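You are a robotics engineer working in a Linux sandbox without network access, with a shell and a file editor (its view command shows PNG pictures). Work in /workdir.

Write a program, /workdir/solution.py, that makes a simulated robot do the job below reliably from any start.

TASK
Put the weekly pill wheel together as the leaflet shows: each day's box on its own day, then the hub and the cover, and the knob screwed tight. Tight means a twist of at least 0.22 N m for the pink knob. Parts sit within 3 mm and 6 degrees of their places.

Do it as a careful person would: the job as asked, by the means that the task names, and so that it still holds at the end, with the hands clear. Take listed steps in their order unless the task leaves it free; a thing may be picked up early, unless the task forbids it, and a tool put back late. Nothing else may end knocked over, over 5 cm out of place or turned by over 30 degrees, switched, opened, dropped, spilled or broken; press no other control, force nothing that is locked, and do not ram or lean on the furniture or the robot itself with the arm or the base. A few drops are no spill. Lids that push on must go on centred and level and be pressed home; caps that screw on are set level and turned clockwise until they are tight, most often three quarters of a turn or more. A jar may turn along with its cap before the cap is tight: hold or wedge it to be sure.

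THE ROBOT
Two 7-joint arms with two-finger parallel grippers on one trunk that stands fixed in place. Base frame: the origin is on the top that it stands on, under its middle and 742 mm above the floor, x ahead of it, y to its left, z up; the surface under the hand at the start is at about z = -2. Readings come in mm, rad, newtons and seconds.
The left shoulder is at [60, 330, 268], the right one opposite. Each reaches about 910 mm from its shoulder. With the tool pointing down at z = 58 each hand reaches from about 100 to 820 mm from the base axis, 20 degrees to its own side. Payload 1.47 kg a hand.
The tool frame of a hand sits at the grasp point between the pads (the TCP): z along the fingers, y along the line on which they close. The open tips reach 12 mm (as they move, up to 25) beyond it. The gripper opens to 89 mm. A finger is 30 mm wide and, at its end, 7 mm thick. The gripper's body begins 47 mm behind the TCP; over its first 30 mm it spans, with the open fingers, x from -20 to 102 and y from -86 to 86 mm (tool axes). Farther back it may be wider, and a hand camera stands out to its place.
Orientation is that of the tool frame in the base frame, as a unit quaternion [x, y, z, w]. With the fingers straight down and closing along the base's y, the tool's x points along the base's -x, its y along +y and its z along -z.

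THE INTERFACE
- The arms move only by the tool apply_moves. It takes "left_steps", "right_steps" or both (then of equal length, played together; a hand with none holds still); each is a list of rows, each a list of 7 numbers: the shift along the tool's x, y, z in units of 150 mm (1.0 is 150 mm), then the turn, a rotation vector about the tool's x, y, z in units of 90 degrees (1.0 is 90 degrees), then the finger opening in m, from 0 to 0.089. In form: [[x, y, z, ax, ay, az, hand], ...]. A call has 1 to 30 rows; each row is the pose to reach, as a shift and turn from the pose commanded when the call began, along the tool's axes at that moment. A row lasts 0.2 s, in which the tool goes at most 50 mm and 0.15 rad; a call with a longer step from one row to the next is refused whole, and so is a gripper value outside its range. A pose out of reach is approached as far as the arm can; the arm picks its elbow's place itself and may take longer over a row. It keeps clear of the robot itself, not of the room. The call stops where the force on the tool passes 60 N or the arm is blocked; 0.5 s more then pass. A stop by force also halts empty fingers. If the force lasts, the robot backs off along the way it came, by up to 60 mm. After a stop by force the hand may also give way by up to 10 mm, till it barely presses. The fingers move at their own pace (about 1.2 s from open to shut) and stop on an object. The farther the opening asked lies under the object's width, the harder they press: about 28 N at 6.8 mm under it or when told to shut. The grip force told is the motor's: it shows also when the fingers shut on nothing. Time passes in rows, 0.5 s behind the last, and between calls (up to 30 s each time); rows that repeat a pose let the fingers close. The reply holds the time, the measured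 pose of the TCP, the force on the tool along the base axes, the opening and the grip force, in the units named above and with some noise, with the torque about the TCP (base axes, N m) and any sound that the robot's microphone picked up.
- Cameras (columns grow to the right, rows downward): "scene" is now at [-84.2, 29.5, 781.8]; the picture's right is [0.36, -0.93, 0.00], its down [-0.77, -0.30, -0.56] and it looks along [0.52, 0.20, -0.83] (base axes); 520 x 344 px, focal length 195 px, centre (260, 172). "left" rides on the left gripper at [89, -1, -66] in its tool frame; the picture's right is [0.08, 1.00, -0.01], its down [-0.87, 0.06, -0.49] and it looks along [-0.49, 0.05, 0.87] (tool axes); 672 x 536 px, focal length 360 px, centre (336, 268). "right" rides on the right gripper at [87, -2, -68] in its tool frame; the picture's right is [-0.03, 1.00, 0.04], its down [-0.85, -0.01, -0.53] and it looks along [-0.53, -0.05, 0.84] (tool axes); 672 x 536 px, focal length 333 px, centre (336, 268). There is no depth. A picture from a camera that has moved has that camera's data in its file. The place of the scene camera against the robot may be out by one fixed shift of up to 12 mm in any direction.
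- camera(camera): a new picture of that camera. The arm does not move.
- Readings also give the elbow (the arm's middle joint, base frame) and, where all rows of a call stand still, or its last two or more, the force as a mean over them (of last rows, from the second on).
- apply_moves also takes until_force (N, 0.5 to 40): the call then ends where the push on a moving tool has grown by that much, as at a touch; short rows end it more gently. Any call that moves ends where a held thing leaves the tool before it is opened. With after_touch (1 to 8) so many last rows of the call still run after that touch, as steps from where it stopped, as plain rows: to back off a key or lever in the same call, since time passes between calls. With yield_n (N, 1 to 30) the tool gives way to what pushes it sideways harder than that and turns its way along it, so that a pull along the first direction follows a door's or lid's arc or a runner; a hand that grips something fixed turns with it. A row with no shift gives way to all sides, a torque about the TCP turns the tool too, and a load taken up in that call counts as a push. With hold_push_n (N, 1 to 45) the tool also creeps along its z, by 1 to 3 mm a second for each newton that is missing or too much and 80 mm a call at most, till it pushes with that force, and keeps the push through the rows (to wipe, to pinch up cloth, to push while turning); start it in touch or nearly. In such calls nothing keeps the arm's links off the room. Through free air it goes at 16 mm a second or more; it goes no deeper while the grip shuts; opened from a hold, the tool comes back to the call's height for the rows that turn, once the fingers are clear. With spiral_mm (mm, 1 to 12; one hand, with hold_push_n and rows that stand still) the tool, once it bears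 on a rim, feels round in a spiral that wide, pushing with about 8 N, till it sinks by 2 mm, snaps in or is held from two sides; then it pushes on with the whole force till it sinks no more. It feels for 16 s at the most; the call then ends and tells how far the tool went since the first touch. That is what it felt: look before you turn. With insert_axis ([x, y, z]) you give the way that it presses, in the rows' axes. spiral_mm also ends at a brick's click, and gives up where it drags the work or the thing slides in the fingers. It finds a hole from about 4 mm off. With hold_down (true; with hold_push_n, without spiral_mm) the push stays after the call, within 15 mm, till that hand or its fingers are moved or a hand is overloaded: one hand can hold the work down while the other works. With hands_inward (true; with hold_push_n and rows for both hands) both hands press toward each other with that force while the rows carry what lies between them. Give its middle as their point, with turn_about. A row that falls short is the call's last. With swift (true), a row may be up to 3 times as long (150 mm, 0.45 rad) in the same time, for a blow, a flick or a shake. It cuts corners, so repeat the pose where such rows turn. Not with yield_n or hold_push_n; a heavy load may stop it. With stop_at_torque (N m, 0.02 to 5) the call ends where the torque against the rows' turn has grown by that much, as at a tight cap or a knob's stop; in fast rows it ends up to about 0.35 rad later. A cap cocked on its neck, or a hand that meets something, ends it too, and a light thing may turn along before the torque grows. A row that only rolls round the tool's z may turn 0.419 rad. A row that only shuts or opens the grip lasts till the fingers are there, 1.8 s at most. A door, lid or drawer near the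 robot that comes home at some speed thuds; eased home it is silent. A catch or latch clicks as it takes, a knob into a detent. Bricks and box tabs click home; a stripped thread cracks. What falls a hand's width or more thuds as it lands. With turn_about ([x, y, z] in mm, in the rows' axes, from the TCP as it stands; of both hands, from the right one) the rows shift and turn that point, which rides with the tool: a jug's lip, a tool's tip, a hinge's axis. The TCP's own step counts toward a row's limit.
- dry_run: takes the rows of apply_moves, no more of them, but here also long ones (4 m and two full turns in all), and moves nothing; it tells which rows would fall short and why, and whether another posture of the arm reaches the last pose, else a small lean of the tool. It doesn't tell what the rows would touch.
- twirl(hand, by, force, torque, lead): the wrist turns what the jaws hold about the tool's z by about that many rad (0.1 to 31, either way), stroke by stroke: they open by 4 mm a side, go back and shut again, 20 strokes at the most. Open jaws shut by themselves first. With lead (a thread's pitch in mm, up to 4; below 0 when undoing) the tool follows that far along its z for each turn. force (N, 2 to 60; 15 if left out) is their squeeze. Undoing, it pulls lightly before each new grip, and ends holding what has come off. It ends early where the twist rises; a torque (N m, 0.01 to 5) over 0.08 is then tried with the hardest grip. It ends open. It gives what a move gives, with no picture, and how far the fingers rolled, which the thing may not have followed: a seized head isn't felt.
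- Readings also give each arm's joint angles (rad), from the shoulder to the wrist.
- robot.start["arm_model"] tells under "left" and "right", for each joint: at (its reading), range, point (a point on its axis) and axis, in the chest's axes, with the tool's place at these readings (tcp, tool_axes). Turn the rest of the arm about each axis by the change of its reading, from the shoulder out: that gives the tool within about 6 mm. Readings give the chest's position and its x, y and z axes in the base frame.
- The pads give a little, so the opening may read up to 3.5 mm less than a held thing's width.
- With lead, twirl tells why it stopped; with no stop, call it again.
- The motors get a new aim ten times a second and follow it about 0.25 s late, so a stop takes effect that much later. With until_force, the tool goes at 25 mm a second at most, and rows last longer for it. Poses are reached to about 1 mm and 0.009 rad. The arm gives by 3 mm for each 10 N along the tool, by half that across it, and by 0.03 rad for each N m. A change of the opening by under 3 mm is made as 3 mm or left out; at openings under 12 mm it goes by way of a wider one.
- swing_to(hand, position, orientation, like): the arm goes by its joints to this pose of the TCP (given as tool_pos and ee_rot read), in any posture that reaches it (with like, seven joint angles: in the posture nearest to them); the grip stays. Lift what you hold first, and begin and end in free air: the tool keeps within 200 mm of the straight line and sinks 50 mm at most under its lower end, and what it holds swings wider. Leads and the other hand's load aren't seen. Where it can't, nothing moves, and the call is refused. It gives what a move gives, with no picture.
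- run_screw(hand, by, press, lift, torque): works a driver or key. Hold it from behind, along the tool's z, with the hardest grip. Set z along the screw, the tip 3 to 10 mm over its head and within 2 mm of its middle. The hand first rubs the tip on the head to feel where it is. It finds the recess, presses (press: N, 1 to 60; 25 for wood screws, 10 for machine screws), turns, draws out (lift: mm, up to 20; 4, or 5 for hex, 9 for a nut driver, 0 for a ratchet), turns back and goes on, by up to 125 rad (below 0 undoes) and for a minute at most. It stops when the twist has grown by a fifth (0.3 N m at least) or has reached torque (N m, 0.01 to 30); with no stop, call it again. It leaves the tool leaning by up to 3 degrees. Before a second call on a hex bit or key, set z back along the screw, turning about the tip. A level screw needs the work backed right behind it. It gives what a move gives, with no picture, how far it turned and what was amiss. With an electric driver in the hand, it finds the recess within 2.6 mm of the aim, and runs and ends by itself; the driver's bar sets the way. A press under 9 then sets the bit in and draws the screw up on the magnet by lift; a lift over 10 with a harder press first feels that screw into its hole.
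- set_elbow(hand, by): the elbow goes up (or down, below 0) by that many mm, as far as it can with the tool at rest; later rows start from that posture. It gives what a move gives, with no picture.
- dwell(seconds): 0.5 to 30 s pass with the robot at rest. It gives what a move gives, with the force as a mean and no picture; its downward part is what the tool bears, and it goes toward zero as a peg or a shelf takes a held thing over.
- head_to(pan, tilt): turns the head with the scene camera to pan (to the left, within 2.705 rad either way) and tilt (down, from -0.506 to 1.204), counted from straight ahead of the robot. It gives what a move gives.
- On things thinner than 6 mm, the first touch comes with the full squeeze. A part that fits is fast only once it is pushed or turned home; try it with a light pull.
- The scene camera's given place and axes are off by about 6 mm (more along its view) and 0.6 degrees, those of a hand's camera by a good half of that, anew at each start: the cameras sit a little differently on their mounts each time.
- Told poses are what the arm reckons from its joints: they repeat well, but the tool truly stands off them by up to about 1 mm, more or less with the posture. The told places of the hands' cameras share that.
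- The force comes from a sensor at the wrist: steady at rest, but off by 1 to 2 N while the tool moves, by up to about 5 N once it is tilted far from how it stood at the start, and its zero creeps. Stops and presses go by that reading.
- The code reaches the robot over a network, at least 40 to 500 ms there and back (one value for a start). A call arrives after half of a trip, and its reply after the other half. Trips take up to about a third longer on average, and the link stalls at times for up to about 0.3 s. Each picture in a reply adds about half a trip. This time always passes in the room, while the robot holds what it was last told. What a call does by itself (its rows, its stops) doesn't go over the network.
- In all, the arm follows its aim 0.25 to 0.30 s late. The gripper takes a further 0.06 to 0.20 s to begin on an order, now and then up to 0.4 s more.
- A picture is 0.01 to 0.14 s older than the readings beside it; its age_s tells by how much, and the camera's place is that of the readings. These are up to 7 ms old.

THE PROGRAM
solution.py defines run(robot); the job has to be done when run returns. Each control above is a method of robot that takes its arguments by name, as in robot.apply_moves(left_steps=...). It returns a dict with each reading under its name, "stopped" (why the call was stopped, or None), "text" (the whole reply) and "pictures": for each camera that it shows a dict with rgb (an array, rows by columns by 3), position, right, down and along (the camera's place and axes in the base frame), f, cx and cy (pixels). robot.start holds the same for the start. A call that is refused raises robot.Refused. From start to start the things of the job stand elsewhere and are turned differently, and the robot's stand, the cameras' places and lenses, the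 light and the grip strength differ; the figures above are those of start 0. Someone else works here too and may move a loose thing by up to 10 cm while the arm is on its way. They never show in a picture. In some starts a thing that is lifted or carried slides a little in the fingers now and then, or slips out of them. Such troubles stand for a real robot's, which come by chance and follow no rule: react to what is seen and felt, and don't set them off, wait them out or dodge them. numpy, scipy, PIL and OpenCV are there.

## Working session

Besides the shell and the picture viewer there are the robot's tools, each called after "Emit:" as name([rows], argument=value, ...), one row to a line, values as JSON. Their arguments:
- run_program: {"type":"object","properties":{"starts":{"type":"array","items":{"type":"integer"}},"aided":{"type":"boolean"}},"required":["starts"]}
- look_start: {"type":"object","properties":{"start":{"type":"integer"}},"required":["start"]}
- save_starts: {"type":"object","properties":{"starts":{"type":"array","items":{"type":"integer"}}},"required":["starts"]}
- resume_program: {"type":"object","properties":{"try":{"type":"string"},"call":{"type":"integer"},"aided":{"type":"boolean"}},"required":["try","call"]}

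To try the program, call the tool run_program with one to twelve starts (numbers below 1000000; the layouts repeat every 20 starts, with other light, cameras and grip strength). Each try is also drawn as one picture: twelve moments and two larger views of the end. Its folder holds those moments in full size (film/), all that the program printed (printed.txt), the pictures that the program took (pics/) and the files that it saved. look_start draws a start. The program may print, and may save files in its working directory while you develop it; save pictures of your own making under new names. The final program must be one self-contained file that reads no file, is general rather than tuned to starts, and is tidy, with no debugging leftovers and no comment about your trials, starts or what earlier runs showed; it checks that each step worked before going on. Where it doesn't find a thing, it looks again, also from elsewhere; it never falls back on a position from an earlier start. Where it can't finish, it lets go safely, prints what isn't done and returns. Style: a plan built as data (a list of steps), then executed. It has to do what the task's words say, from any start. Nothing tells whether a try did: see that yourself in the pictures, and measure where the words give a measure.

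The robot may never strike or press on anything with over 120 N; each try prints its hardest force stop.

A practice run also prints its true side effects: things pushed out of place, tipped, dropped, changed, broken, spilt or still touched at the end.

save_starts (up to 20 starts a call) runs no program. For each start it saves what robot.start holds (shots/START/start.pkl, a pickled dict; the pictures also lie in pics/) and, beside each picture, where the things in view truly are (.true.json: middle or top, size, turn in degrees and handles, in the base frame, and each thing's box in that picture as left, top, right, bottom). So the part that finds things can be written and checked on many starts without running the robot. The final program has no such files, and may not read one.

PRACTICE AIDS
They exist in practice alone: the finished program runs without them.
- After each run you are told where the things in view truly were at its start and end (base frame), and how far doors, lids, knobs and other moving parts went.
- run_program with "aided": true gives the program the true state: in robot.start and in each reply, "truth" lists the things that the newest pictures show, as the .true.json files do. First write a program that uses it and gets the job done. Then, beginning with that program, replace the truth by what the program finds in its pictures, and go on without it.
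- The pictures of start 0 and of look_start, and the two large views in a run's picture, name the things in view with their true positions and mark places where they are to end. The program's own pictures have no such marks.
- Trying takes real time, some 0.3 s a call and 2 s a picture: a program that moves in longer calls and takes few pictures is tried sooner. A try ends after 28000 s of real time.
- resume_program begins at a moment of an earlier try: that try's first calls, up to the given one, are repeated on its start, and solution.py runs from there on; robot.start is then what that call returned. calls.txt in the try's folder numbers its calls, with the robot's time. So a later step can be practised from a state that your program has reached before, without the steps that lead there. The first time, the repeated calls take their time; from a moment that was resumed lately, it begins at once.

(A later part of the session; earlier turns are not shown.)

```bash
cd /workdir && cat src/c_*.py src/d_*.py
```

```text
# ---------------------------------------------------------------------------------- seeing

HUES = {"red": (335, 385), "orange": (16, 47), "yellow": (35, 78), "green": (80, 152), "teal": (144, 199),
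        "blue": (191, 245), "purple": (245, 322), "pink": (310, 372)}


class View:
    """A picture. correction is where its camera was found to sit, from where it is said to."""

    def __init__(self, picture, correction=np.eye(4), fingers=Shape()):
        axes = Rotation.from_matrix(np.transpose([picture["right"], picture["down"], picture["along"]]))
        self.pose = shift(*picture["position"]) @ turn(*axes.as_rotvec()) @ correction
        self.focal, self.centre = picture["f"], np.array([picture["cx"], picture["cy"]]) - 0.5
        self.image = cv2.GaussianBlur(np.float32(picture["rgb"]), (0, 0), 0.7)
        self.size, self.fingers = np.array(self.image.shape[1::-1]), fingers
        self.slopes = [cv2.Sobel(self.image, -1, 1, 0) / 8, cv2.Sobel(self.image, -1, 0, 1) / 8]

    @cached_property
    def grain(self):
        """Near a clear edge the cosine and sine of twice its normal's angle, elsewhere about zero."""
        u, v = self.slopes
        parts = np.dstack([part.sum(2) for part in (u * u - v * v, 2 * u * v, u * u + v * v)])
        parts = cv2.GaussianBlur(parts, (0, 0), 1.0)
        return parts[..., :2] / (parts[..., 2:] + 50)

    @cached_property
    def colours(self):
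        """For each colour how surely a pixel has it. The hues of wood count fully only where they are rich."""
        hue, saturation, value = cv2.split(cv2.cvtColor(self.image, cv2.COLOR_RGB2HSV))
        sure = np.clip(saturation * value / 20 - 0.5, 0, 1)
        sure *= np.where((hue > 5) & (hue < 72), np.clip(saturation / 0.75, 0, 1), 1)
        masks = {name: sure * np.interp(hue, (low, low + 8, high - 8, high), (0, 1, 1, 0), period=360)
                 for name, (low, high) in HUES.items()}
        return {**masks, "white": np.float32((saturation < 0.3) & (value > 130))}

    def pixels(self, points):
        local = points @ inv(self.pose).T
        return local[..., :2] / np.maximum(local[..., 2:3], 1) * self.focal + self.centre

    def shows(self, pixels, margin=3):
        return ((pixels > margin) & (pixels < self.size - 1 - margin)).all(-1)

    def look_up(self, table, pixels):
        column, row = np.moveaxis(np.clip(pixels + 0.5, 0, self.size - 1).astype(int), -1, 0)
        return table[row, column] * self.shows(pixels, 0)

    def trace(self, points, directions):
        """Where edge samples fall in the picture, and their normals there."""
        pixels = self.pixels(points)
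        return pixels, unit(self.pixels(points + directions) - pixels) @ [[0, -1], [1, 0]]

    def unhidden(self, samples, solids):
        points, flanks = samples[:, 0], samples[:, 2]
        rays = unit(self.pose[:, 3] - points)
        clear = self.shows(self.pixels(points)) & (abs((rays * flanks).sum(1)) <= 0.09 * norm(rays[:, :2], axis=1))
        for planes in solids + self.fingers.solids:
            rate = rays @ planes.T
            cut = (0.6 - points @ planes.T) / np.where(rate == 0, 1e-9, rate)
            enter, leave = np.where(rate < 0, cut, -np.inf).max(1), np.where(rate >= 0, cut, np.inf).min(1)
            clear &= (enter > leave) | (leave < 3) | ((enter < 0) & flanks.any(1) & (leave < 12))
        return clear

    def nearest_edges(self, pixels, normals, reach):
        """For each sample the way along its normal to the likeliest edge, and how clear that is (0 to 1)."""
        ways = np.arange(-reach - 0.5, reach + 0.6, 0.5)
        lines = np.float32(pixels[:, None] + normals[:, None] * ways[:, None])
        strength = norm(sum(cv2.remap(slope, lines, None, cv2.INTER_CUBIC) * share[:, None, None]
                            for slope, share in zip(self.slopes, normals.T)), axis=2)
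        before, here, after = strength[:, :-2], strength[:, 1:-1], strength[:, 2:]
        clarity = (here > before) * (here >= after) * here ** 2 / (here ** 2 + 25)
        peaks = ways[1:-1] + 0.25 * (after - before) / np.maximum(2 * here - before - after, 1e-6) * (clarity > 0)
        best = np.arange(len(pixels)), (clarity * here ** 0.3 * np.exp(-(peaks / reach) ** 2)).argmax(1)
        return peaks[best], clarity[best]


class Fit:
    """A shape's pose, drawn from a guess to the edges in some views.

    leeway says how far the guess may be out: three shifts and three turns in its own axes and,
    if given, a figure for the size and six more for the camera's pose. change holds what was found for them.
    support is the share of the unhidden samples that lie on an edge, colour that of the spots with their colour.
    """

    def __init__(self, views, shape, guess, leeway, hiders=Shape(), reaches=(), camera_shift=(0, 0, 0)):
        self.shape, self.hiders, self.guess = shape, hiders, guess
        self.change, self.support, self.colour = np.r_[np.zeros(7), camera_shift, 0, 0, 0], 0.0, 0.0
        leeway = np.r_[leeway, np.zeros(13 - len(leeway))] + 1e-9
        amounts = self.change / leeway
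        zoom = views[0].focal / apart(views[0].pose, guess)
        for reach in reaches or np.geomspace(max(3, 3 * zoom), max(1.5, 0.7 * zoom), 4):
            slopes, misses, clarity = map(np.concatenate, zip(*(self.measure(view, reach) for view in views)))
            if len(misses) < 30:
                return
            slopes = slopes * leeway
            wanted = misses + slopes @ amounts
            for spread in np.geomspace(reach, 0.8, 8):
                weighted = slopes.T * clarity / (1 + (misses / spread) ** 2) ** 2
                amounts = np.linalg.solve(weighted @ slopes + np.eye(13), weighted @ wanted)
                misses = wanted - slopes @ amounts
            self.change = amounts * leeway
        self.support = np.mean(clarity * np.exp(-misses ** 2 / (0.7 + 0.15 * zoom ** 2)))
        self.colour = self.colour_match(views[0])

    @property
    def score(self):
        return self.support * self.colour

    def is_good(self, least_support, least_colour=0.3):
        return self.support > least_support and self.colour > least_colour

    @property
    def pose(self):
        return self.guess @ nudge(self.change)

    def placed(self, view, change):
        return view.pose @ inv(view.pose @ nudge(change[7:])) @ self.guess @ nudge(change) @ grow(1 + change[6])

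    def measure(self, view, reach):
        """How the samples move with each unknown, how far they miss their edges, and how clear these are."""
        here = self.shape.at(self.placed(view, self.change))
        clear = view.unhidden(here.edges, here.solids + self.hiders.solids)
        if not clear.any():
            return np.zeros((0, 13)), np.zeros(0), np.zeros(0)
        pixels, normals = view.trace(here.edges[clear, 0], here.edges[clear, 1])
        points = self.shape.edges[clear, 0]
        moved = [view.pixels(points @ self.placed(view, self.change + step).T) for step in 1e-4 * np.eye(13)]
        return ((moved - pixels) * normals).sum(2).T / 1e-4, *view.nearest_edges(pixels, normals, reach)

    def colour_match(self, view):
        here, matches = self.shape.at(self.placed(view, self.change)), [1.0]
        for colour, spots in here.spots.items():
            spots = spots[view.unhidden(spots, here.solids + self.hiders.solids)]
            matches += list(view.look_up(view.colours[colour], view.pixels(spots[:, 0])))
        return np.mean(matches)


def likeliest(view, shape, around, reach, swing, step, count):
    """The best few on a grid of poses, shifted by up to reach in a pose's xy plane and turned by up to swing."""
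    def steps(most, size):
        return np.arange(-round(most / size), round(most / size) + 1) * size

    edges, spots = shape.samples[shape.kinds == "top"], shape.spots
    edges = edges[::1 + len(edges) // 150]
    blur = 0.35 * step * view.focal / apart(view.pose, around)
    grain = cv2.GaussianBlur(view.grain, (0, 0), blur) @ [1, 1j]
    places = around @ np.array([shift(x, y) for x, y in product(steps(reach, step), repeat=2)])
    places = places[view.shows(view.pixels(places[:, :, 3]), -40)]
    kept, scores = [], []
    for angle in steps(swing, step / norm(edges[:, 0, :2], axis=1).mean()):
        poses = (places @ turn(z=angle)).swapaxes(1, 2)
        score = np.mean([view.look_up(view.colours[colour], view.pixels(spot[:, 0] @ poses)).mean(1)
                         for colour, spot in spots.items()] or [np.ones(len(poses))], axis=0)
        likely = score >= 0.7 * score.max(initial=0)
        poses, score = poses[likely], score[likely]
        pixels, normals = view.trace(edges[:, 0] @ poses, edges[:, 1] @ poses)
        score *= (view.look_up(grain, pixels) * (normals @ [1, -1j]) ** 2).real.mean(1)
        best = np.argsort(-score)[:200]
        kept.append(poses[best].swapaxes(1, 2))
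        scores.append(score[best])
    poses, chosen = np.concatenate(kept)[np.argsort(-np.concatenate(scores))], []
    while len(poses) and len(chosen) < count:
        chosen.append(poses[0])
        poses = poses[norm((poses - poses[0]) @ edges[::8, 0].T, axis=1).max(1) > 4 * step]
    return chosen


def seek(view, shape, around, reach, swing, step, leeway, hiders=Shape(), count=2):
    """Fits of a shape near a pose, the best first: a rough search, a fine one, then drawn to the edges."""
    fine = min(step / 2, 2.5 * apart(view.pose, around) / view.focal)
    guesses = [around]
    for rough in likeliest(view, shape, around, reach, swing, step, count):
        guesses += likeliest(view, shape, rough, step, min(swing, 0.12), fine, 1)
    return sorted((Fit([view], shape, guess, leeway, hiders) for guess in guesses), key=lambda fit: -fit.score)


# ---------------------------------------------------------------------------------- moving

SHOULDERS = {"left": np.array([60.0, 330.0]), "right": np.array([60.0, -330.0])}
ROBOT_BODY = sum((solid(circle(70), -20, 330).at(shift(*place)) for place in SHOULDERS.values()),
                 solid(circle(55), -20, 900))
HAND_BALLS = np.array([[97, 0, -72, 1], [0, 58, -60, 1], [0, -58, -60, 1], [0, 0, -130, 1], [0, 0, -275, 1]])
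HAND_RADII = np.array([32, 30, 30, 55, 65])
NEAREST_WRIST, MOST_ROLL, WIDE_OPEN, TRAVEL_HEIGHT = 200.0, 2.85, 89.0, 135.0


class Trouble(Exception):
    """A step did not work out."""


class Link:
    """The robot and its latest readings."""

    def __init__(self, robot):
        self.robot, self.readings = robot, dict(robot.start)

    def call(self, name, **arguments):
        try:
            reply = getattr(self.robot, name)(**arguments)
        except self.robot.Refused as refusal:
            raise Trouble(f"{name} was refused: {refusal}") from refusal
        self.readings.update(reply)
        return reply


class Arm:
    def __init__(self, link, side):
        self.link, self.side, self.shoulder = link, side, SHOULDERS[side]
        self.sign = np.sign(self.shoulder[1])
        self.asked_gap = WIDE_OPEN
        self.camera_correction = np.eye(4)
        self.table_height = 0.0

    def read(self, name):
        return np.array(self.link.readings[f"{self.side}_{name}"])

    @property
    def pose(self):
        return shift(*self.read("tool_pos")) @ turn(*Rotation.from_quat(self.read("ee_rot")).as_rotvec())

    @property
    def gap(self):
        return float(self.read("finger_gap"))

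    @property
    def is_holding(self):
        return self.gap > self.asked_gap + 3

    def outward(self, pose):
        return bearing(pose[:2, 3] - self.shoulder)

    def roll(self, pose):
        """The wrist's turn at a pose, counted from where the camera stands away from the shoulder."""
        return wrap(lean_and_heading(pose @ DOWN)[1] - self.outward(pose))

    def over(self, place, height, roll=0.0):
        return hand_pose(*(place[:3, 3] + height * UP), self.outward(place) + roll)

    def room(self, pose, obstacles):
        """The least margin of a pose, in mm, against obstacles and the arm's own limits."""
        balls = HAND_BALLS @ pose.T
        return min(*(obstacles.distance(balls) - HAND_RADII), norm(balls[-1, :2] - self.shoulder) - NEAREST_WRIST,
                   60 * (MOST_ROLL - abs(self.roll(pose))))

    def look(self):
        picture = self.link.call("camera", camera=self.side)["pictures"][self.side]
        return View(picture, self.camera_correction, finger_shape(self.gap).at(self.pose))

    def play(self, steps, **options):
        """Run steps that are given in the tool's axes; False if the call was stopped."""
        rows = [np.r_[step[:3, 3] / 150, rotvec(step) / (np.pi / 2), self.asked_gap / 1000].tolist() for step in steps]
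        return not self.link.call("apply_moves", **{f"{self.side}_steps": rows}, **options)["stopped"]

    def move(self, goal, step=30.0, **options):
        """Go round the shoulder to a pose, without passing the wrist's stop; True if it was reached."""
        a, b = (np.r_[norm(pose[:2, 3] - self.shoulder), pose[2, 3], self.outward(pose), self.roll(pose),
                      lean_and_heading(pose @ DOWN)[0]] for pose in (self.pose, goal))
        way = b - a
        length, angle = norm([*way[:2], way[2] * max(a[0], b[0])]), abs(way[2] + way[3]) + norm(way[4:])
        path = [shift(*self.shoulder + radius * np.array([np.cos(outward), np.sin(outward)]), z)
                @ turn(*lean) @ turn(z=outward + roll) @ DOWN
                for radius, z, outward, roll, *lean in np.linspace(a, b, int(max(length / step, angle / 0.14)) + 2)]
        path = path[1:] + [goal]
        if not all(self.play(inv(self.pose) @ path[i:i + 21], **options) for i in range(0, len(path), 21)):
            return False
        return apart(goal, self.pose) < 3 and norm(rotvec(inv(goal) @ self.pose)) < 0.04

    def go(self, goal, step=30.0):
        if not self.move(goal, step):
            raise Trouble(f"the {self.side} hand did not get to its place")

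    def rise_to(self, height):
        if self.pose[2, 3] < height - 2:
            self.move(shift(z=height - self.pose[2, 3]) @ self.pose, step=20)

    def feel_to(self, goal, step=2.0):
        """Go gently to a pose; False if something was touched on the way."""
        return self.move(goal, step, until_force=3.5)

    def swing(self, goal):
        """Go by the joints, into the posture with the elbow above the shoulder."""
        like = [-self.sign * self.outward(goal), -0.1, 0, 2.4, 0, 1.0, self.sign * self.roll(goal)]
        self.link.call("swing_to", hand=self.side, position=goal[:3, 3].tolist(), like=np.array(like).tolist(),
                       orientation=Rotation.from_matrix(goal[:3, :3]).as_quat().tolist())
        if apart(goal, self.pose) > 10:
            raise Trouble(f"the {self.side} arm was stopped in a swing")

    def push(self, way):
        """Shift the tool's aim along the base's axes, whether or not something holds the tool back."""
        self.play([shift(*way @ self.pose[:3, :3])] * 3)

    def twist(self, axis, angle, step=0.14, **options):
        """Turn the tool clockwise round the upright through a place; False if that was stopped."""
        for part in np.diff(np.linspace(0, angle, int(angle / 3) + 2)):
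            back = inv(self.pose)
            turns = [turn(*-share * back[:3, 2]) for share in np.linspace(0, part, int(part / step) + 2)[1:]]
            if not self.play(turns, turn_about=(back @ axis)[:3, 3].tolist(), **options):
                return False
        return True

    def set_gap(self, gap):
        if abs(gap - self.asked_gap) > 0.5:
            self.asked_gap = float(np.clip(gap, 0, WIDE_OPEN))
            self.play([np.eye(4)])
```

```bash
cd /workdir && cat src/e_*.py
```

```text
# ---------------------------------------------------------------------------------- the parts

BOX_ORDER = ("green", "yellow", "orange", "red", "purple", "blue", "teal")
SQUEEZE = 9.0

# tool: the tool's pose in the part's frame; direct: the part can be put in its seat with this grip.
Grip = namedtuple("Grip", "tool width lean direct")


class Part:
    """A round part that goes on the post.

    depth is how far the fingers reach down its sides, mouth how high over its seat it meets the post or
    its pocket, and below the height engaged it is surely on or in them.
    pose is where it was last seen lying, in_dish where it sits in the dish once it is seated.
    """
    swing = 0.0

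    def __init__(self, name, scale, shape, seat, radius, height, width, depth, mouth, engaged, most_lean=0.0):
        self.name, self.scale, self.most_lean = name, scale, most_lean
        self.shape, self.seat = shape.at(grow(scale)), grow(scale) @ seat @ grow(1 / scale)
        self.radius, self.height, self.width = radius * scale, height * scale, width * scale
        self.depth, self.mouth, self.engaged = depth * scale, mouth * scale, engaged * scale
        self.pose = self.in_dish = self.arm = None
        self.failed_grips = []

    def pinches(self):
        """Where the fingers can close on the part: a frame with y between the pads, the width, and if it seats so."""
        return [(turn(z=angle), self.width, True) for angle in np.arange(6) * np.pi / 6]

    def grips(self):
        for (frame, width, direct), flip, lean in product(self.pinches(), (0, np.pi), np.arange(-4, 5) * 0.11):
            tips = shift(z=self.height - self.depth) @ frame @ turn(z=flip) @ turn(y=lean)
            yield Grip(tips @ shift(z=tip_reach(width)) @ DOWN, width, lean, direct and bool(abs(lean) <= self.most_lean))

    def misfit(self, in_dish):
        """How far from its seat the part is at a pose in the dish: sideways, upward, and turned."""
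        off = inv(self.seat) @ in_dish
        middle = off @ [0, 0, self.height / 2, 1]
        return norm(middle[:2]), middle[2] - self.height / 2, norm(rotvec(off)) if self.swing else tilt(off)


class Box(Part):
    swing = np.pi

    def __init__(self, colour, scale):
        super().__init__(f"{colour} box", scale, box_shape(colour), day_turn(colour) @ shift(BOX_MIDDLE, 0, FLOOR),
                         radius=35, height=27, width=46, depth=8.5, mouth=10, engaged=4)
        self.colour = colour

    def pinches(self):
        """From inside to outside, away from a lone neighbour; else from a side to the corner across."""
        aside = 0 if self.colour in (BOX_ORDER[0], BOX_ORDER[-1]) else 4.5
        across = [shift(-BOX_MIDDLE * self.scale, 0, -4) @ turn(z=-side * SECTOR / 2)
                  @ shift(47.3 * self.scale, side * 29.1 * self.scale) for side in (1, -1)]
        return [(shift(y=aside) @ turn(z=np.pi / 2), self.width, True)] + [
            (frame, 54.4 * self.scale, False) for frame in across]


def finger_room(tool, gap, others):
    """How far the finger tips keep from other things."""
    corners = product((-15, -7, 0, 7, 15), (-gap / 2 - 7.5, -gap / 2, gap / 2, gap / 2 + 7.5), [tip_reach(gap)], [1])
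    return others.distance(np.array(list(corners)) @ tool.T).min()


def levelled(pose):
    return shift(*pose[:3, 3]) @ turn(z=lean_and_heading(pose)[1])


class Table:
    """What is known about the things on the table, and how pictures bring it up to date."""
    LYING = (5, 5, 5, 0.1, 0.1, 0.1)

    def __init__(self):
        self.leaflet, self.leaflet_pose = Shape(), np.eye(4)
        self.dish = self.first_dish = None
        self.set_scale(1.0)

    def set_scale(self, scale):
        self.scale, self.dish_shape = scale, dish_shape().at(grow(scale))
        self.boxes = [Box(colour, scale) for colour in BOX_ORDER]
        self.hub = Part("hub", scale, hub_shape(), shift(z=FLOOR),
                        radius=13, height=28, width=26, depth=11, mouth=55, engaged=30, most_lean=0.25)
        self.cover = Part("cover", scale, cover_shape(), shift(z=27),
                          radius=WHEEL_RADIUS, height=22, width=38, depth=9.5, mouth=27, engaged=3, most_lean=0.5)
        self.knob = Part("knob", scale, knob_shape(), shift(z=49),
                         radius=16, height=21, width=32, depth=15, mouth=11, engaged=10.2)
        self.parts = self.boxes + [self.hub, self.cover, self.knob]

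    @property
    def obstacles(self):
        return ROBOT_BODY + self.leaflet

    def seated(self, but=None):
        """The seated parts, in the dish's frame."""
        return sum((part.shape.at(part.in_dish) for part in self.parts
                    if part.in_dish is not None and part is not but), Shape())

    def wheel(self, but=None):
        """The dish with its seated parts and the labels that still show, in its own frame."""
        labels = sum((label_shape(box.colour) for box in self.boxes if box.in_dish is None and box is not but), Shape())
        return self.dish_shape + labels.at(grow(self.scale)) + self.seated(but)

    def loose(self, but=None):
        return [part for part in self.parts if part.pose is not None and part.in_dish is None and part is not but]

    def others(self, part):
        return sum((other.shape.at(other.pose) for other in self.loose(part)), self.wheel(part).at(self.dish))

    def spot_leaflet(self, view):
        fit = seek(view, leaflet_shape(), shift(500), 260, 0.4, 7, (15, 15, 4, 0, 0, 0.1), count=5)[0]
        if fit.is_good(0.35):
            self.leaflet, self.leaflet_pose = leaflet_shape().at(fit.pose), fit.pose
        return fit.is_good(0.35)

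    def accept_dish(self, fit):
        """Note the dish's pose if the fit is good; through the cover, edges and colours are pale."""
        if not (fit.is_good(0.5) if self.hub.in_dish is None else fit.is_good(0.34, 0.12)):
            return False
        self.dish, self.first_dish = fit.pose, fit.pose if self.first_dish is None else self.first_dish
        return True

    def spot_dish(self, view, height, sizes=(1.0,), but=None):
        """Look for the dish all over a picture. Gives its size against the known one, or None."""
        around, reach = (shift(320, 0, height), 260) if self.dish is None else (shift(*self.dish[:2, 3], height), 160)
        wheel, leeway = self.wheel(but), (5, 5, 1, 0, 0, 0.1, np.ptp(sizes) / 4)
        fits = [(seek(view, wheel.at(grow(size)), rough, 9, 0.15, 3, leeway, count=1)[0], size)
                for rough in likeliest(view, wheel, around, reach, np.pi, 8, 2) for size in sizes]
        for fit, size in sorted(fits, key=lambda pair: -pair[0].score):
            if self.accept_dish(fit):
                return size * (1 + fit.change[6])
        return None

    def correct_first_sight(self):
        """The scene camera's place is out by one shift; the dish, once measured, shows by which."""
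        if apart(self.dish, self.first_dish) < 35:
            way = shift(*(self.dish - self.first_dish)[:3, 3])
            self.leaflet, self.first_dish = self.leaflet.at(way), self.dish

    def track_dish(self, view, height, hiders=Shape(), but=None):
        """Find the dish close to where it was; False if it isn't there."""
        hiders = sum((part.shape.at(part.pose) for part in self.loose()), hiders)
        around = shift(z=height - self.dish[2, 3]) @ self.dish
        return self.accept_dish(seek(view, self.wheel(but), around, 9, 0.12, 3, (3, 3, 0.2, 0, 0, 0.05), hiders, 1)[0])

    def is_label(self, view, part, fit):
        """Whether what was taken for a box is its label in the dish, which has the same colour."""
        if part not in self.boxes:
            return False
        rays = unit(np.array([fit.pose @ shift(z=part.height), self.dish @ part.seat])[:, :, 3] - view.pose[:, 3])
        label = label_shape(part.colour).at(grow(self.scale))
        return (norm(rays[0] - rays[1]) * apart(view.pose, fit.pose) < 15
                and Fit([view], label, self.dish, (1, 1), self.wheel().at(self.dish)).score > fit.score)

    def spot(self, view, part, around, reach, step):
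        """Look for a part near a pose, and note where it lies; False if it isn't there."""
        for fit in seek(view, part.shape, around, reach, part.swing, step, self.LYING, self.others(part), count=4):
            if fit.is_good(0.55) and fit.pose[2, 3] > self.dish[2, 3] - 6 and not self.is_label(view, part, fit):
                if tilt(fit.pose) < 0.07:
                    fit = Fit([view], part.shape, levelled(fit.pose), (2, 2, 2, 0, 0, 0.05), self.others(part))
                part.pose = fit.pose
                return True
        return False

    def check_seats(self, view, parts):
        """Measure how these parts sit in the dish, and note which are seated; a hidden one stays as it was."""
        taken = {part: part.seat if part.in_dish is None else part.in_dish for part in parts}
        hiders = sum((part.shape.at(pose) for part, pose in taken.items()), self.seated()).at(self.dish)
        if self.cover.in_dish is None and self.cover not in parts:
            labels = sum((label_shape(box.colour) for box in self.boxes if box not in parts), Shape())
            bare = Fit([view], self.dish_shape + labels.at(grow(self.scale)), self.dish, (1, 1, 0, 0, 0, 0.003), hiders)
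            self.dish = bare.pose if bare.is_good(0.5) else self.dish
        for part, in_dish in taken.items():
            shape, pose, others, swing = part.shape.plain, self.dish @ in_dish, self.others(part), min(part.swing, 0.1)
            flat = seek(view, shape, pose, 2, swing / 2, 2, (1, 1, 0.2, 0, 0, swing / 3), others, count=1)[0]
            free = seek(view, shape, pose, 6, swing, 2, self.LYING, others)[0]
            if flat.support == 0 and part.in_dish is not None:
                continue
            fit = free if free.support > flat.support + 0.08 else flat
            aside, above, turned = part.misfit(inv(self.dish) @ fit.pose)
            part.pose, part.in_dish = fit.pose if fit.is_good(0.55) else None, None
            if fit.is_good(0.55) and aside < 2.6 and above < 2.6 and turned < 0.08:
                part.in_dish = inv(self.dish) @ flat.pose

    def clear_place(self, view, part):
        """The nearest bare place where the part's arm can come straight down on it."""
        x, y = np.mgrid[100:600:2.0, -600:600:2.0]
        points = np.c_[x.ravel(), y.ravel(), np.full(x.size, self.dish[2, 3] + 4), np.ones(x.size)]
        bare = view.look_up((norm(view.grain, axis=2) < 0.7) & (view.colours["blue"] < 0.7), view.pixels(points))
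        for radius, pose in [(other.radius, other.pose) for other in self.loose()] + [(WHEEL_RADIUS + 25, self.dish)]:
            bare &= norm(points - pose[:, 3], axis=1) > radius
        room = 2 * cv2.distanceTransform(np.uint8(bare).reshape(x.shape), cv2.DIST_L2, 5).ravel() - part.radius
        handy = (norm(points[:, :2] - part.arm.shoulder, axis=1) > NEAREST_WRIST + 30) & (points[:, 0] > 170)
        handy &= self.obstacles.distance(points) > 100
        merit = np.where(handy & (room > 6), np.minimum(room, 20) - 0.04 * norm(points - part.pose[:, 3], axis=1), -999)
        if merit.max() == -999:
            raise Trouble(f"no bare place for the {part.name}")
        return shift(*points[merit.argmax(), :3])
```

```bash
cd /workdir && cat src/f_*.py; cat dev/wrap.py; cat dev/mk.sh
```

```text
# ---------------------------------------------------------------------------------- the job

LOOKOUTS = ((430, 230, 330), (340, 380, 290), (390, 40, 290), (290, 200, 220))
PARKING = (370, 370, 300)
STROKE_ROLL, BRACE_FORCE = 2.4, 33.0
TIGHT, AIMED_TWIST = 0.22, 0.32


class Job:
    def __init__(self, robot):
        self.link, self.table = Link(robot), Table()
        self.left, self.right = Arm(self.link, "left"), Arm(self.link, "right")
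        self.held = self.grip = None
        self.size_is_known = False

    # ------------------------------------------------------------------ getting about

    def off_leaflet(self, pose):
        """The pose, drawn back from the leaflet till the hand can turn freely."""
        lack = max(0, 140 - self.table.leaflet.distance((pose @ shift(z=-60))[None, :, 3])[0])
        return shift(*-lack * self.table.leaflet_pose[:3, 0]) @ pose

    def travel(self, arm, goal):
        """Take an empty hand to a pose, over everything on the table."""
        if apart(arm.pose, goal) < 30 and abs(arm.roll(goal) - arm.roll(arm.pose)) < 0.4:
            return arm.go(goal)
        arm.rise_to(TRAVEL_HEIGHT)
        if apart(arm.pose, self.off_leaflet(arm.pose)) > 3:
            arm.move(self.off_leaflet(arm.pose))
        arm.swing(self.off_leaflet(shift(z=max(0, TRAVEL_HEIGHT - goal[2, 3])) @ goal))
        if apart(arm.pose, goal) > 3:
            arm.go(goal)

    def park(self, arm):
        goal = hand_pose(*np.multiply(PARKING, (1, arm.sign, 1)), 0)
        if apart(arm.pose, goal) > 10:
            self.travel(arm, goal)

    def use(self, arm):
        self.park(self.right if arm is self.left else self.left)
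        return arm

    def overlook(self, arm, lookout):
        self.travel(self.use(arm), hand_pose(*np.multiply(lookout, (1, arm.sign, 1)), 0))
        arm.set_gap(WIDE_OPEN)
        return arm.look()

    def look_at_dish(self, arm, roll=0.0, height=TRAVEL_HEIGHT + 5):
        self.travel(self.use(arm), arm.over(self.table.dish, height, roll) @ shift(5))
        arm.set_gap(WIDE_OPEN)
        return arm.look()

    # ------------------------------------------------------------------ finding

    def sees_dish(self, arm, view, but=None):
        table, sizes = self.table, (1.0,) if self.size_is_known else (0.92, 0.96, 1.0, 1.04, 1.08)
        return (self.size_is_known and table.track_dish(view, arm.table_height, but=but)
                or table.spot_dish(view, arm.table_height, sizes, but))

    def require_dish(self, arm, view, but=None):
        size = self.sees_dish(arm, view, but)
        if not size:
            raise Trouble("the dish is not where it was")
        return size

    def find_dish(self, arm):
        if not any(self.sees_dish(arm, self.overlook(arm, lookout)) for lookout in LOOKOUTS[2::-1]):
            raise Trouble("the dish is not to be seen")

    def find(self, part):
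        """Look for a part from one lookout after another; others that show are noted too."""
        table = self.table
        first = part.arm or (self.left if part in table.boxes else self.right)
        kin = table.boxes if part in table.boxes else table.parts[len(table.boxes):]
        for arm, lookout in product((first, self.right if first is self.left else self.left), LOOKOUTS):
            view = self.overlook(arm, lookout)
            self.sees_dish(arm, view)
            below = shift(lookout[0] - 90, arm.sign * lookout[1], arm.table_height)
            for sought, height in [(other, 3) for other in kin] + [(part, 17), (part, 33)]:
                if sought.pose is None and table.spot(view, sought, below @ shift(z=height), 290, 4):
                    sought.arm = sought.arm or (self.left if sought.pose[1, 3] > table.dish[1, 3] else self.right)
            if part.pose is not None:
                return
        raise Trouble(f"the {part.name} is not to be seen")

    def see_held(self, arm):
        """Measure, in one picture, how the part sits in the fingers and where the dish stands."""
        part, view = self.held, arm.look()
        self.check_hold(arm)
        pads = arm.pose @ shift(z=tip_reach(arm.gap) - 5) @ turn(x=np.pi / 2)
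        in_pads = inv(pads) @ arm.pose @ inv(self.grip)
        shape, others = part.shape.plain.at(in_pads), self.table.others(part)
        stayed = Fit([view], shape, pads, (0.3, 0.3, 0.3, 0.003, 0.003, 0.005), others, reaches=(3, 2))
        slid = seek(view, shape, pads, 10, 0.3, 2, (3, 3, 0.5, 0.01, 0.01, 0.05), others, count=3)[0]
        fit = slid if slid.support > stayed.support + 0.08 else stayed
        if not fit.is_good(0.5):
            raise Trouble(f"the {part.name} sits askew in the fingers")
        self.grip = inv(fit.pose @ in_pads) @ arm.pose
        if not self.table.track_dish(view, arm.table_height, fit.shape.at(fit.pose)):
            raise Trouble("the dish is not where it was")

    # ------------------------------------------------------------------ taking

    def seat_pose(self, part, tool):
        """Where the part is to go; a round one is turned to suit the arm that holds it by this grip."""
        pose, arm = self.table.dish @ part.seat, part.arm
        if part.swing:
            return pose
        return pose @ turn(z=(STROKE_ROLL if part is self.table.knob else 0) - arm.roll(pose @ tool))

    def grip_cost(self, part, pose, grip, others):
        arm, tools = part.arm, [pose @ grip.tool] + [self.seat_pose(part, grip.tool) @ grip.tool] * grip.direct
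        room = min(arm.room(tool, self.table.obstacles) for tool in tools)
        failures = sum(norm((tools[0] - failed) @ HAND_BALLS[[0, -1]].T) < 25 for failed in part.failed_grips)
        return (5 * max(-room, 0) + max(15 - room, 0) + 25 * max(-finger_room(tools[0], grip.width + 3, others), 0)
                + 30 * abs(grip.lean) + 30 * (not grip.direct) + 2 * abs(arm.roll(tools[0])) + 25 * failures)

    def best_grip(self, part, pose, only_direct=False):
        others = self.table.others(part)
        return min(((self.grip_cost(part, pose, grip, others), grip) for grip in part.grips()
                    if grip.direct or not only_direct), key=lambda pair: pair[0])

    def approach(self, part):
        """Get the open hand over a part and see it from there. Gives the grip and, if one is needed, a bare place."""
        table, place, grip = self.table, None, None
        for _ in range(6):
            if part.pose is None:
                self.find(part)
            self.make_room(part.arm)
            grip, expected = self.best_grip(part, part.pose)[1], part.pose
            if not grip.direct:
                place = table.clear_place(self.overlook(part.arm, LOOKOUTS[0]), part)
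            part.failed_grips.append(expected @ grip.tool)
            self.travel(self.use(part.arm), shift(z=45) @ expected @ grip.tool)
            part.failed_grips.pop()
            part.arm.set_gap(WIDE_OPEN)
            if not table.spot(part.arm.look(), part, expected, 15, 3):
                part.pose = None
                continue
            if not part.swing:
                part.pose = part.pose @ turn(z=lean_and_heading(inv(part.pose) @ expected)[1])
            if apart(part.pose, expected) < 10 and norm(rotvec(inv(expected) @ part.pose)) < 0.15:
                return grip, place
        raise Trouble(f"the {part.name} is not where it was seen")

    def pick(self, part, grip):
        arm, tool, others = part.arm, part.pose @ grip.tool, self.table.others(part)
        play = next((play for play in (10, 8, 6, 4) if finger_room(tool, grip.width + play, others) > 1), 3)
        part.failed_grips.append(tool)
        arm.set_gap(grip.width + play)
        arm.go(shift(z=part.depth + 14) @ tool)
        if not arm.feel_to(tool, step=3) and apart(arm.pose, tool) > part.depth / 2:
            raise Trouble(f"the fingers met something on the way to the {part.name}")
        arm.set_gap(grip.width - SQUEEZE)
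        if abs(arm.gap - grip.width) > 3.5:
            raise Trouble(f"the fingers missed the {part.name}")
        part.failed_grips.pop()
        x, _, z = (inv(tool) @ arm.pose)[:3, 3]
        self.held, self.grip = part, grip.tool @ shift(x, 0, z)

    # ------------------------------------------------------------------ putting

    def check_hold(self, arm):
        if not arm.is_holding:
            part, self.held = self.held, None
            part.pose = None
            raise Trouble(f"the {part.name} slipped out of the fingers")

    def carry(self, goal):
        """Take the held part over a pose, just high enough to pass the post."""
        arm, table = self.held.arm, self.table
        height = table.dish[2, 3] + POST_TOP * table.scale + 8
        start, end = (shift(z=max(0, height - pose[2, 3])) @ pose @ self.grip
                      for pose in (arm.pose @ inv(self.grip), goal))
        for pose in (start, self.off_leaflet(start), self.off_leaflet(end), end):
            if norm((pose - arm.pose) @ HAND_BALLS.T) > 8:
                arrived = arm.move(pose, step=25)
                self.check_hold(arm)
                if not arrived:
                    raise Trouble(f"the {self.held.name} could not be carried to its place")

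    def is_engaged(self, part, pose, height=0.0):
        """Whether a part at this pose is in its pocket or on the post, no higher than it needs to be."""
        aside, above, turned = part.misfit(inv(self.table.dish) @ pose)
        return aside < 2.5 and turned < 0.1 and above < max(height + 1.5, part.engaged)

    def release(self, arm, play=4.0):
        if self.held:
            self.held.pose, self.held = levelled(arm.pose @ inv(self.grip)), None
        arm.set_gap(arm.gap + play)
        arm.move(shift(z=20) @ arm.pose, step=7)

    def set_down(self, goal):
        """Put the held part down, by touch, at about a pose."""
        arm = self.held.arm
        self.carry(goal)
        if arm.feel_to(shift(z=5) @ goal @ self.grip, step=5):
            arm.feel_to(shift(z=-8) @ goal @ self.grip, step=1.2)
        self.check_hold(arm)
        self.release(arm)

    def move_aside(self, part, place):
        """Set the held part on a bare place, turned so that it can be taken well for its seat."""
        def cost(pose):
            room = part.arm.room(pose @ self.grip, self.table.obstacles)
            return self.best_grip(part, pose, only_direct=True)[0] + 3 * max(20 - room, 0)

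        self.set_down(min((place @ turn(z=angle) for angle in np.arange(12) * np.pi / 6), key=cost))

    def lower_into_seat(self, part):
        """Bring the held part down into its seat, or as near to it as the fingers get between the boxes."""
        arm, table = part.arm, self.table

        def at(height, aside=0.0):
            return shift(z=height) @ self.seat_pose(part, self.grip) @ self.grip @ shift(aside)

        def above():
            return (arm.pose - at(0))[2, 3]

        self.carry(self.seat_pose(part, self.grip))
        for aside in (0, 0, 0.8, -0.8, 1.6, -1.6):
            self.see_held(arm)
            if above() > part.mouth + 20:
                arm.move(at(above()))
                if not arm.feel_to(at(part.mouth + 4), step=4):
                    arm.move(shift(z=6) @ arm.pose)
                    continue
                self.see_held(arm)
            lowest = 0.3
            if finger_room(at(0), arm.gap + 4, table.seated().at(table.dish)) < 0.3:
                lowest = next(height for height in np.arange(0, 30, 0.3)
                              if finger_room(at(height), arm.gap + 4, table.seated().at(table.dish)) > 1)
            arm.move(at(above(), aside))
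            if arm.feel_to(at(max(part.mouth - 5, lowest), aside), step=1.2) and above() > lowest + 0.5:
                arm.feel_to(at(lowest, aside), step=2.5)
            self.see_held(arm)
            if self.is_engaged(part, arm.pose @ inv(self.grip), lowest):
                return
            arm.move(shift(z=max(part.mouth + 4 - above(), 4)) @ arm.pose, step=5)
        raise Trouble(f"the {part.name} does not go into its seat")

    def make_room(self, arm):
        """If the dish stands too close to the robot or the leaflet, slide it back by its post."""
        table = self.table

        def is_handy(pose, margin):
            return (norm(pose[:2, 3]) > 200 + margin and table.leaflet.distance(pose[None, :, 3])[0] > 80 + margin
                    and all(norm(pose[:2, 3] - place) > NEAREST_WRIST + 65 + margin for place in SHOULDERS.values()))

        if is_handy(table.dish, 0) or apart(table.dish, table.first_dish) < 20:
            return
        roll = max(np.arange(-2, 2.1, 0.5),
                   key=lambda roll: min(arm.room(arm.over(table.dish, 60, roll), table.obstacles), 40) - abs(roll))
        self.require_dish(arm, self.look_at_dish(arm, roll))
        ways = [shift(*share * (table.first_dish - table.dish)[:2, 3]) for share in np.linspace(0.1, 1, 10)]
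        way = next((way for way in ways if is_handy(way @ table.dish, 25)), ways[-1])
        tips = (40 if table.cover.in_dish is None else 52) * table.scale
        arm.set_gap(45)
        arm.go(arm.over(table.dish, 115, roll))
        if not arm.feel_to(arm.over(table.dish, tips + tip_reach(18), roll), step=5):
            raise Trouble("the fingers met something on the way to the post")
        arm.set_gap(0)
        before = arm.pose
        arm.move(way @ before, step=5, until_force=8)
        table.dish = shift(*(arm.pose - before)[:2, 3]) @ table.dish
        self.release(arm, play=30)
        self.require_dish(arm, self.look_at_dish(arm))

    def check_seats(self, arm, newest):
        """Look at the wheel from above and measure the newest part's seat, and those of all parts in the open."""
        table = self.table
        roll = np.clip(arm.roll(arm.pose), -2, 2)
        for roll in (roll, roll - np.copysign(2, roll)):
            view = self.look_at_dish(arm, roll)
            self.require_dish(arm, view, but=newest)
            index = table.parts.index(newest)
            parts = table.parts[:index + 1] if index < table.parts.index(table.cover) else [newest]
            table.check_seats(view, parts)
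            if all(part.in_dish is not None for part in parts):
                return
        raise Trouble(", ".join(part.name for part in parts if part.in_dish is None) + " not seated")

    def fetch(self, part):
        """Take a part so that it can be seated, with a stop on a bare place if it lies awkwardly."""
        for _ in range(3):
            grip, place = self.approach(part)
            self.pick(part, grip)
            if grip.direct:
                return
            self.move_aside(part, place)
        raise Trouble(f"no good grip on the {part.name}")

    # ------------------------------------------------------------------ the knob

    def see_knob(self, arm, view):
        """How high the knob stands over its seat, or None if it isn't upright on the post."""
        table, knob = self.table, self.table.knob
        self.require_dish(arm, view)
< truncated lines 299-333 >
....66)
            pinch = shift(*knob.pose[:3, 3] + 8 * UP) @ turn(z=side + np.pi + 0.2) @ turn(y=0.44)
            return brace @ shift(-15, 0, tip_reach(WIDE_OPEN)) @ DOWN, pinch @ shift(z=tip_reach(knob.width)) @ DOWN

        def merit(side):
            rooms = [arm.room(pose @ shift(z=-back), table.obstacles)
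                     for arm, pose in zip((self.left, self.right), poses(side)) for back in (0, 110)]
            return min(*rooms, 30) - 10 * abs(side - np.pi / 2)

        return poses(max(np.radians(np.arange(20, 161, 5)), key=merit))

    # ------------------------------------------------------------------ the plan's steps

    def survey(self):
        table = self.table
        scene = View(self.link.call("camera", camera="scene")["pictures"]["scene"])
        table.spot_dish(scene, 0, sizes=(0.94, 1.0, 1.06))
        seen = table.spot_leaflet(scene)
        for arm in (self.left, self.right):
            arm.rise_to(330)
        for arm in (self.left, self.right):
            self.park(arm)
        if not seen and not table.spot_leaflet(View(self.link.call("camera", camera="scene")["pictures"]["scene"])):
            self.travel(self.left, hand_pose(300, 60, 300, 0) @ turn(z=2.3))
            table.spot_leaflet(self.left.look())
        if table.dish is None:
            self.find_dish(self.right)

    def calibrate(self, side):
        """Measure how a hand's camera sits, from three views of the dish and a touch on its post."""
        arm, table = getattr(self, side), self.table
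        self.make_room(arm)
        views, places = [], []
        for roll, height in ((0, 220), (-2.1, 140), (2.1, 110)):
            views.append(self.look_at_dish(arm, roll, height))
            size = self.require_dish(arm, views[-1])
            places.append(table.dish[:, 3])
        misses = np.mean(places, 0) - places
        leeway = (5, 5, 10, 0, 0, 0.1, 0 if self.size_is_known else 0.05, 3, 3, 4, 0.01, 0.01, 0.01)
        fit = Fit(views, table.wheel().at(grow(size)), shift(*misses[-1, :3]) @ table.dish, leeway,
                  reaches=(8, 6, 4, 3, 2, 1.5),
                  camera_shift=np.mean([inv(view.pose)[:3] @ miss for view, miss in zip(views, misses)], 0))
        if not fit.is_good(0.7):
            raise Trouble("the views of the dish do not agree")
        table.dish, scale = fit.pose, table.scale * size * (1 + fit.change[6])
        touch = arm.over(table.dish, POST_TOP * scale + tip_reach(18), 2.1) @ shift(y=12.5)
        arm.set_gap(18)
        arm.go(shift(z=17) @ touch)
        if arm.feel_to(shift(z=-15) @ touch, step=1.5):
            raise Trouble("the post was not felt")
        error = shift(z=(arm.pose - touch)[2, 3])
        arm.rise_to(TRAVEL_HEIGHT)
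        arm.camera_correction = arm.camera_correction @ inv(views[0].pose) @ error @ views[0].pose @ nudge(fit.change[7:])
        table.dish = error @ table.dish
        arm.table_height = table.dish[2, 3]
        if not self.size_is_known:
            table.set_scale(scale)
            table.correct_first_sight()
            self.left.table_height = self.right.table_height = arm.table_height
            self.size_is_known = True

    def install(self, name):
        """Seat the named part, and first any earlier one that has left its seat."""
        for part in self.table.parts:
            if part.in_dish is None and part.pose is not None and self.is_engaged(part, part.pose):
                with suppress(Trouble):
                    self.check_seats(part.arm, part)
            if part.in_dish is None:
                self.fetch(part)
                self.lower_into_seat(part)
                self.release(part.arm)
                self.check_seats(part.arm, part)
            if part.name == name:
                return

    def screw_on(self):
        """Set the knob on the post and run it down till it binds or takes the wheel along."""
        table, knob = self.table, self.table.knob
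        if knob.arm is None or self.see_knob(knob.arm, self.look_at_dish(knob.arm)) is None:
            self.fetch(knob)
            self.lower_into_seat(knob)
            knob.pose = knob.arm.pose @ inv(self.grip)
            self.stroke(knob.arm, table.dish)
            self.held = None
        arm, home = knob.arm, table.dish
        arm.set_gap(knob.width + 14)
        for _ in range(16):
            pinch = arm.over(knob.pose, knob.height - knob.depth + tip_reach(knob.width), STROKE_ROLL)
            arm.go(shift(z=max(0, (arm.pose - pinch)[2, 3])) @ pinch)
            heading, height = bearing(table.dish[:, 0]), self.see_knob(arm, arm.look())
            if height is None:
                raise Trouble("the knob does not stand on the post")
            if height < 2 and abs(wrap(bearing(table.dish[:, 0]) - heading)) > 0.5:
                break
            if not arm.feel_to(arm.over(knob.pose, knob.height - knob.depth + tip_reach(knob.width), STROKE_ROLL), 5):
                raise Trouble("the fingers met something on the way to the knob")
            arm.set_gap(knob.width - SQUEEZE)
            free = self.stroke(arm, home)
            arm.set_gap(knob.width + 14)
            if height < 2 and not free:
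                break
        else:
            raise Trouble("the knob does not run down")

    def tighten(self):
        """Hold the wheel with one hand and turn the knob with the other till the twist is reached."""
        arm, knob = self.right, self.table.knob
        self.make_room(arm)
        if self.see_knob(arm, self.look_at_dish(arm)) is None:
            raise Trouble("the knob does not stand on the post")
        brace, pinch = self.two_hand_poses()
        arm.set_gap(knob.width + 12)
        self.travel(arm, pinch @ shift(z=-60))
        twists, reached = [], []
        try:
            self.brace(brace)
            if not arm.feel_to(pinch, step=5):
                raise Trouble("the fingers met something on the way to the knob")
            for _ in range(30):
                rest = arm.read("torque")
                arm.set_gap(0)
                if abs(arm.gap - knob.width) > 3.5:
                    raise Trouble("the fingers missed the knob")
                for _ in range(2):
                    arm.twist(knob.pose @ shift(z=8), 0.2, step=0.07)
                    twists.append((arm.read("torque") - rest)[2])
                arm.set_gap(knob.width + 8)
                reached.append(sorted(twists)[-2])
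                if reached[-1] > AIMED_TWIST or sum(twist > TIGHT + 0.02 for twist in reached) > 4:
                    break
                arm.go(pinch)
        finally:
            arm.set_gap(knob.width + 8)
            arm.move(pinch @ shift(z=-70), step=15)
            if apart(self.left.pose, brace) < 100:
                self.left.push(18 * UP)
                self.left.move(shift(z=10) @ brace @ shift(z=-170))
        if reached[-1] < TIGHT:
            raise Trouble(f"the knob took only {reached[-1]:.2f} N m")
        print(f"knob tightened with {reached[-1]:.2f} N m")

    def inspect(self):
        try:
            self.check_seats(self.right, self.table.cover)
            self.check_seats(self.right, self.table.knob)
        finally:
            self.park(self.right)

    def recover(self):
        """After trouble: put back what is held, get the hands clear, and see where the dish is."""
        with suppress(Trouble):
            if self.held and not self.is_engaged(self.held, self.held.arm.pose @ inv(self.grip)):
                self.set_down(self.held.pose)
        for arm in (self.right, self.left):
            with suppress(Trouble):
                if arm.is_holding:
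                    self.release(arm)
                arm.rise_to(TRAVEL_HEIGHT)
        with suppress(Trouble):
            self.find_dish(min((self.left, self.right), key=lambda arm: arm.pose[2, 3]))


PLAN = [(Job.survey,), (Job.calibrate, "right"), (Job.calibrate, "left"),
        *[(Job.install, f"{colour} box") for colour in BOX_ORDER],
        (Job.install, "hub"), (Job.install, "cover"), (Job.screw_on,), (Job.tighten,), (Job.inspect,)]
TRIES = 6


def run(robot):
    job = Job(robot)
    titles = [" ".join([action.__name__, *arguments]) for action, *arguments in PLAN]
    for index, (action, *arguments) in enumerate(PLAN):
        for _ in range(TRIES):
            try:
                action(job, *arguments)
                break
            except Trouble as trouble:
                print(f"{titles[index]}: {trouble}")
                job.recover()
        else:
            print("not done:", ", ".join(titles[index:]))
            return
    print("the pill wheel is put together")


# ======== development wrapper
import pickle as _pk, time as _time, traceback as _tb
np.set_printoptions(suppress=True, precision=2, linewidth=250)
_run = run
class _G: n = 0; T = {}; out = None; depth = 0; fits = []; pic = 0; t = 0; stop_after = None; views = {}
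def _log(*a):
    print(f'{_G.n:4d} ' + ' ' * _G.depth + ' '.join(f'{x:.2f}' if isinstance(x, (float, np.floating)) else str(x) for x in a), file=_G.out, flush=True)
class _Rec:
    def __init__(s, robot):
        s.r, s.start, s.Refused = robot, robot.start, robot.Refused; s.f = None if getattr(robot, 'replay', 0) is True else open('replies.pkl', 'wb'); s.note('start', {}, robot.start)
    def note(s, name, kw, o):
        if isinstance(o, dict):
            for x in o.get('truth', []): _G.T[x['name']] = x
            o = {**o, 'pictures': {k: {**p, 'rgb': None} for k, p in o.get('pictures', {}).items()}}
        if s.f: _pk.dump((name, kw, o), s.f); s.f.flush()
    def __getattr__(s, name):
        def f(**kw):
            _G.n += 1
            try: o = getattr(s.r, name)(**kw)
            except s.Refused as e: s.note(name, kw, str(e)); _log('REFUSED', name, str(e)[:200]); raise
            s.note(name, kw, o); _G.t = o.get('t', _G.t)
            ex = {k: v for k, v in o.items() if k not in {'taken', 'stopped', 'text', 't', 'truth', 'pictures', 'arm_model', 'chest position', 'chest axes', 'head pan, tilt'} and not k.startswith(('left_', 'right_')) and 'allow a turn' not in k}
            ex = {k: v for k, v in ex.items() if not k.startswith('stopped in')}
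            if ex or o['stopped']: _log('#', name, (o['stopped'] or '').replace('the force on the tool changed by as much as was asked', 'touch').split(';')[0][:90], str(ex or '')[:220])
            return o
        return f
def _tn(p): return {'hub': 'gray hub', 'cover': 'clear cover', 'knob': 'pink knob', 'dish': 'pill wheel dish'}.get(p, p.replace(' box', ' day box'))
def _err(name, pose, h=0):
    x = _G.T.get(_tn(name))
    if pose is None: return f'none (true {x and (x["centre"], x["tilt"])})'
    s = f'at {pose[:3, 3].round(1)} tilt {np.degrees(tilt(pose)):.1f}'
    if not x: return s + f' yaw {np.degrees(bearing(pose[:, 0])):.1f}'
    return s + f'/{x["tilt"]} err {np.r_[(pose @ shift(z=h / 2))[:2, 3] - x["centre"][:2], pose[2, 3] - x["foot_top_z"][0]].round(1)}' + (f' {np.degrees(wrap(bearing(pose[:, 0]) - np.radians(x["yaw"] - 90))):.1f}' if 'box' in name or name == 'dish' else '') + (f' yaw {x["yaw"]}' if name in ('dish', 'knob') else '')
def _hook(cls, name, after=None, quiet=False):
    g = getattr(cls, name)
    def f(self, *a, **k):
        if not quiet: _log('>', name, *[getattr(x, 'name', getattr(x, 'side', x if isinstance(x, str) else '')) for x in a], f't={_G.t}')
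        _G.depth += 1; m = len(_G.fits)
        try: r = g(self, *a, **k)
        except Trouble as e: _log('TROUBLE', name, e); raise
        finally: _G.depth -= 1
        if after: _log(' ', name, *after(self, r, *a), 'scores', ' '.join(dict.fromkeys(f'{x.support * 100:.0f}/{x.colour * 100:.0f}' for x in sorted(_G.fits[m:], key=lambda x: -x.score)[:4]))) if len(_G.fits) > m else _log(' ', name, *after(self, r, *a))
        return r
    f.__name__ = name; setattr(cls, name, f)
_fi = Fit.__init__
def _fit(self, views, *a, **k):
    _fi(self, views, *a, **k); self.n = _G.n; _G.fits.append(self)
    if _G.n in _G.views: self.views = views
Fit.__init__ = _fit
for _n in 'survey install screw_on tighten inspect recover find find_dish move_aside set_down brace'.split(): _hook(Job, _n)
_hook(Job, 'calibrate', lambda s, r, side: [s.table.scale * 156, _G.T.get(_tn('dish'), {}).get('size'), _err('dish', s.table.dish), getattr(s, side).camera_correction[:3, 3], _G.fits[-1].score])
_hook(Job, 'pick', lambda s, r, p, g: [p.name, 'lean', g.lean, g.direct, 'roll', p.arm.roll(p.arm.pose), 'gap', p.arm.gap - g.width, 'room', p.arm.room(p.arm.pose, s.table.obstacles)], True)
_hook(Job, 'see_held', lambda s, r, a: [_err(s.held.name, a.pose @ inv(s.grip), s.held.height), 'in tool', inv(s.grip)[:3, 3].round(1), 'misfit', np.array(s.held.misfit(inv(s.table.dish) @ a.pose @ inv(s.grip))), 'sc', max(f.score for f in _G.fits[-6:-2])], True)
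_hook(Job, 'see_knob', lambda s, r, *a: [r, _err('knob', s.table.knob.pose)], True)
_hook(Arm, 'twist', lambda s, r, *a: [r, 'F', s.read('wrist_force'), 'T', s.read('torque'), [_G.T.get(_tn(n), {}).get('yaw') for n in ('knob', 'dish')]], True)
_hook(Table, 'spot', lambda s, r, v, p, *a: [p.name, r, _err(p.name, p.pose if r else None, p.height)], True)
_hook(Table, 'track_dish', lambda s, r, *a: [r, _err('dish', s.dish)], True)
_hook(Table, 'spot_dish', lambda s, r, *a: [r, _err('dish', s.dish)], True)
_hook(Table, 'spot_leaflet', lambda s, r, *a: [r, (s.leaflet_pose @ shift(96.5))[:3, 3], np.degrees(bearing(s.leaflet_pose[:, 0])) - 90, [_G.T.get('pill wheel leaflet', {}).get(k) for k in ('centre', 'yaw')]], True)
_hook(Table, 'clear_place', lambda s, r, *a: [r[:3, 3]], True)
_hook(Table, 'check_seats', lambda s, r, v, ps: [_err('dish', s.dish), '|', *[f'{p.name[:3]}{"" if p.in_dish is not None else "!!"}{np.array(p.misfit(inv(s.dish) @ p.pose)) if p.pose is not None else None}' for p in ps if p is ps[-1] or p.in_dish is None], _err(ps[-1].name, ps[-1].pose, ps[-1].height)], True)
def _collect():
    pick, see, seqs = Job.pick, Job.see_held, []
    def p2(s, part, g): pick(s, part, g); seqs.append(dict(name=part.name, scale=part.scale, grip=s.grip.copy(), looks=[]))
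    def s2(s, arm):
        part = s.held
        try: return see(s, arm)
        finally:
            seqs[-1]['looks'].append(dict(n=_G.n, side=arm.side, corr=arm.camera_correction.copy(), tool=arm.pose, gap=arm.gap))
            if s.link.robot.f: _pk.dump(seqs, open('held.pkl', 'wb'))
    Job.pick, Job.see_held = p2, s2
_collect()
PLAN = [(getattr(Job, a.__name__), *r) for a, *r in PLAN]
def run(robot):
    _G.out = _G.out or open('log.txt', 'w'); t = _time.process_time()
    if _G.stop_after: del PLAN[_G.stop_after:]
    try: _run(_Rec(robot))
    finally: _log('cpu', _time.process_time() - t)
#!/bin/bash
# mk.sh [final | extra python line]
cd /workdir
if [ "$1" = final ]; then cat src/?_*.py > solution.py; else cat src/?_*.py dev/wrap.py > solution.py; echo "$1" >> solution.py; fi
python -m py_compile solution.py && (python -m pyflakes solution.py 2>/dev/null; true)
```

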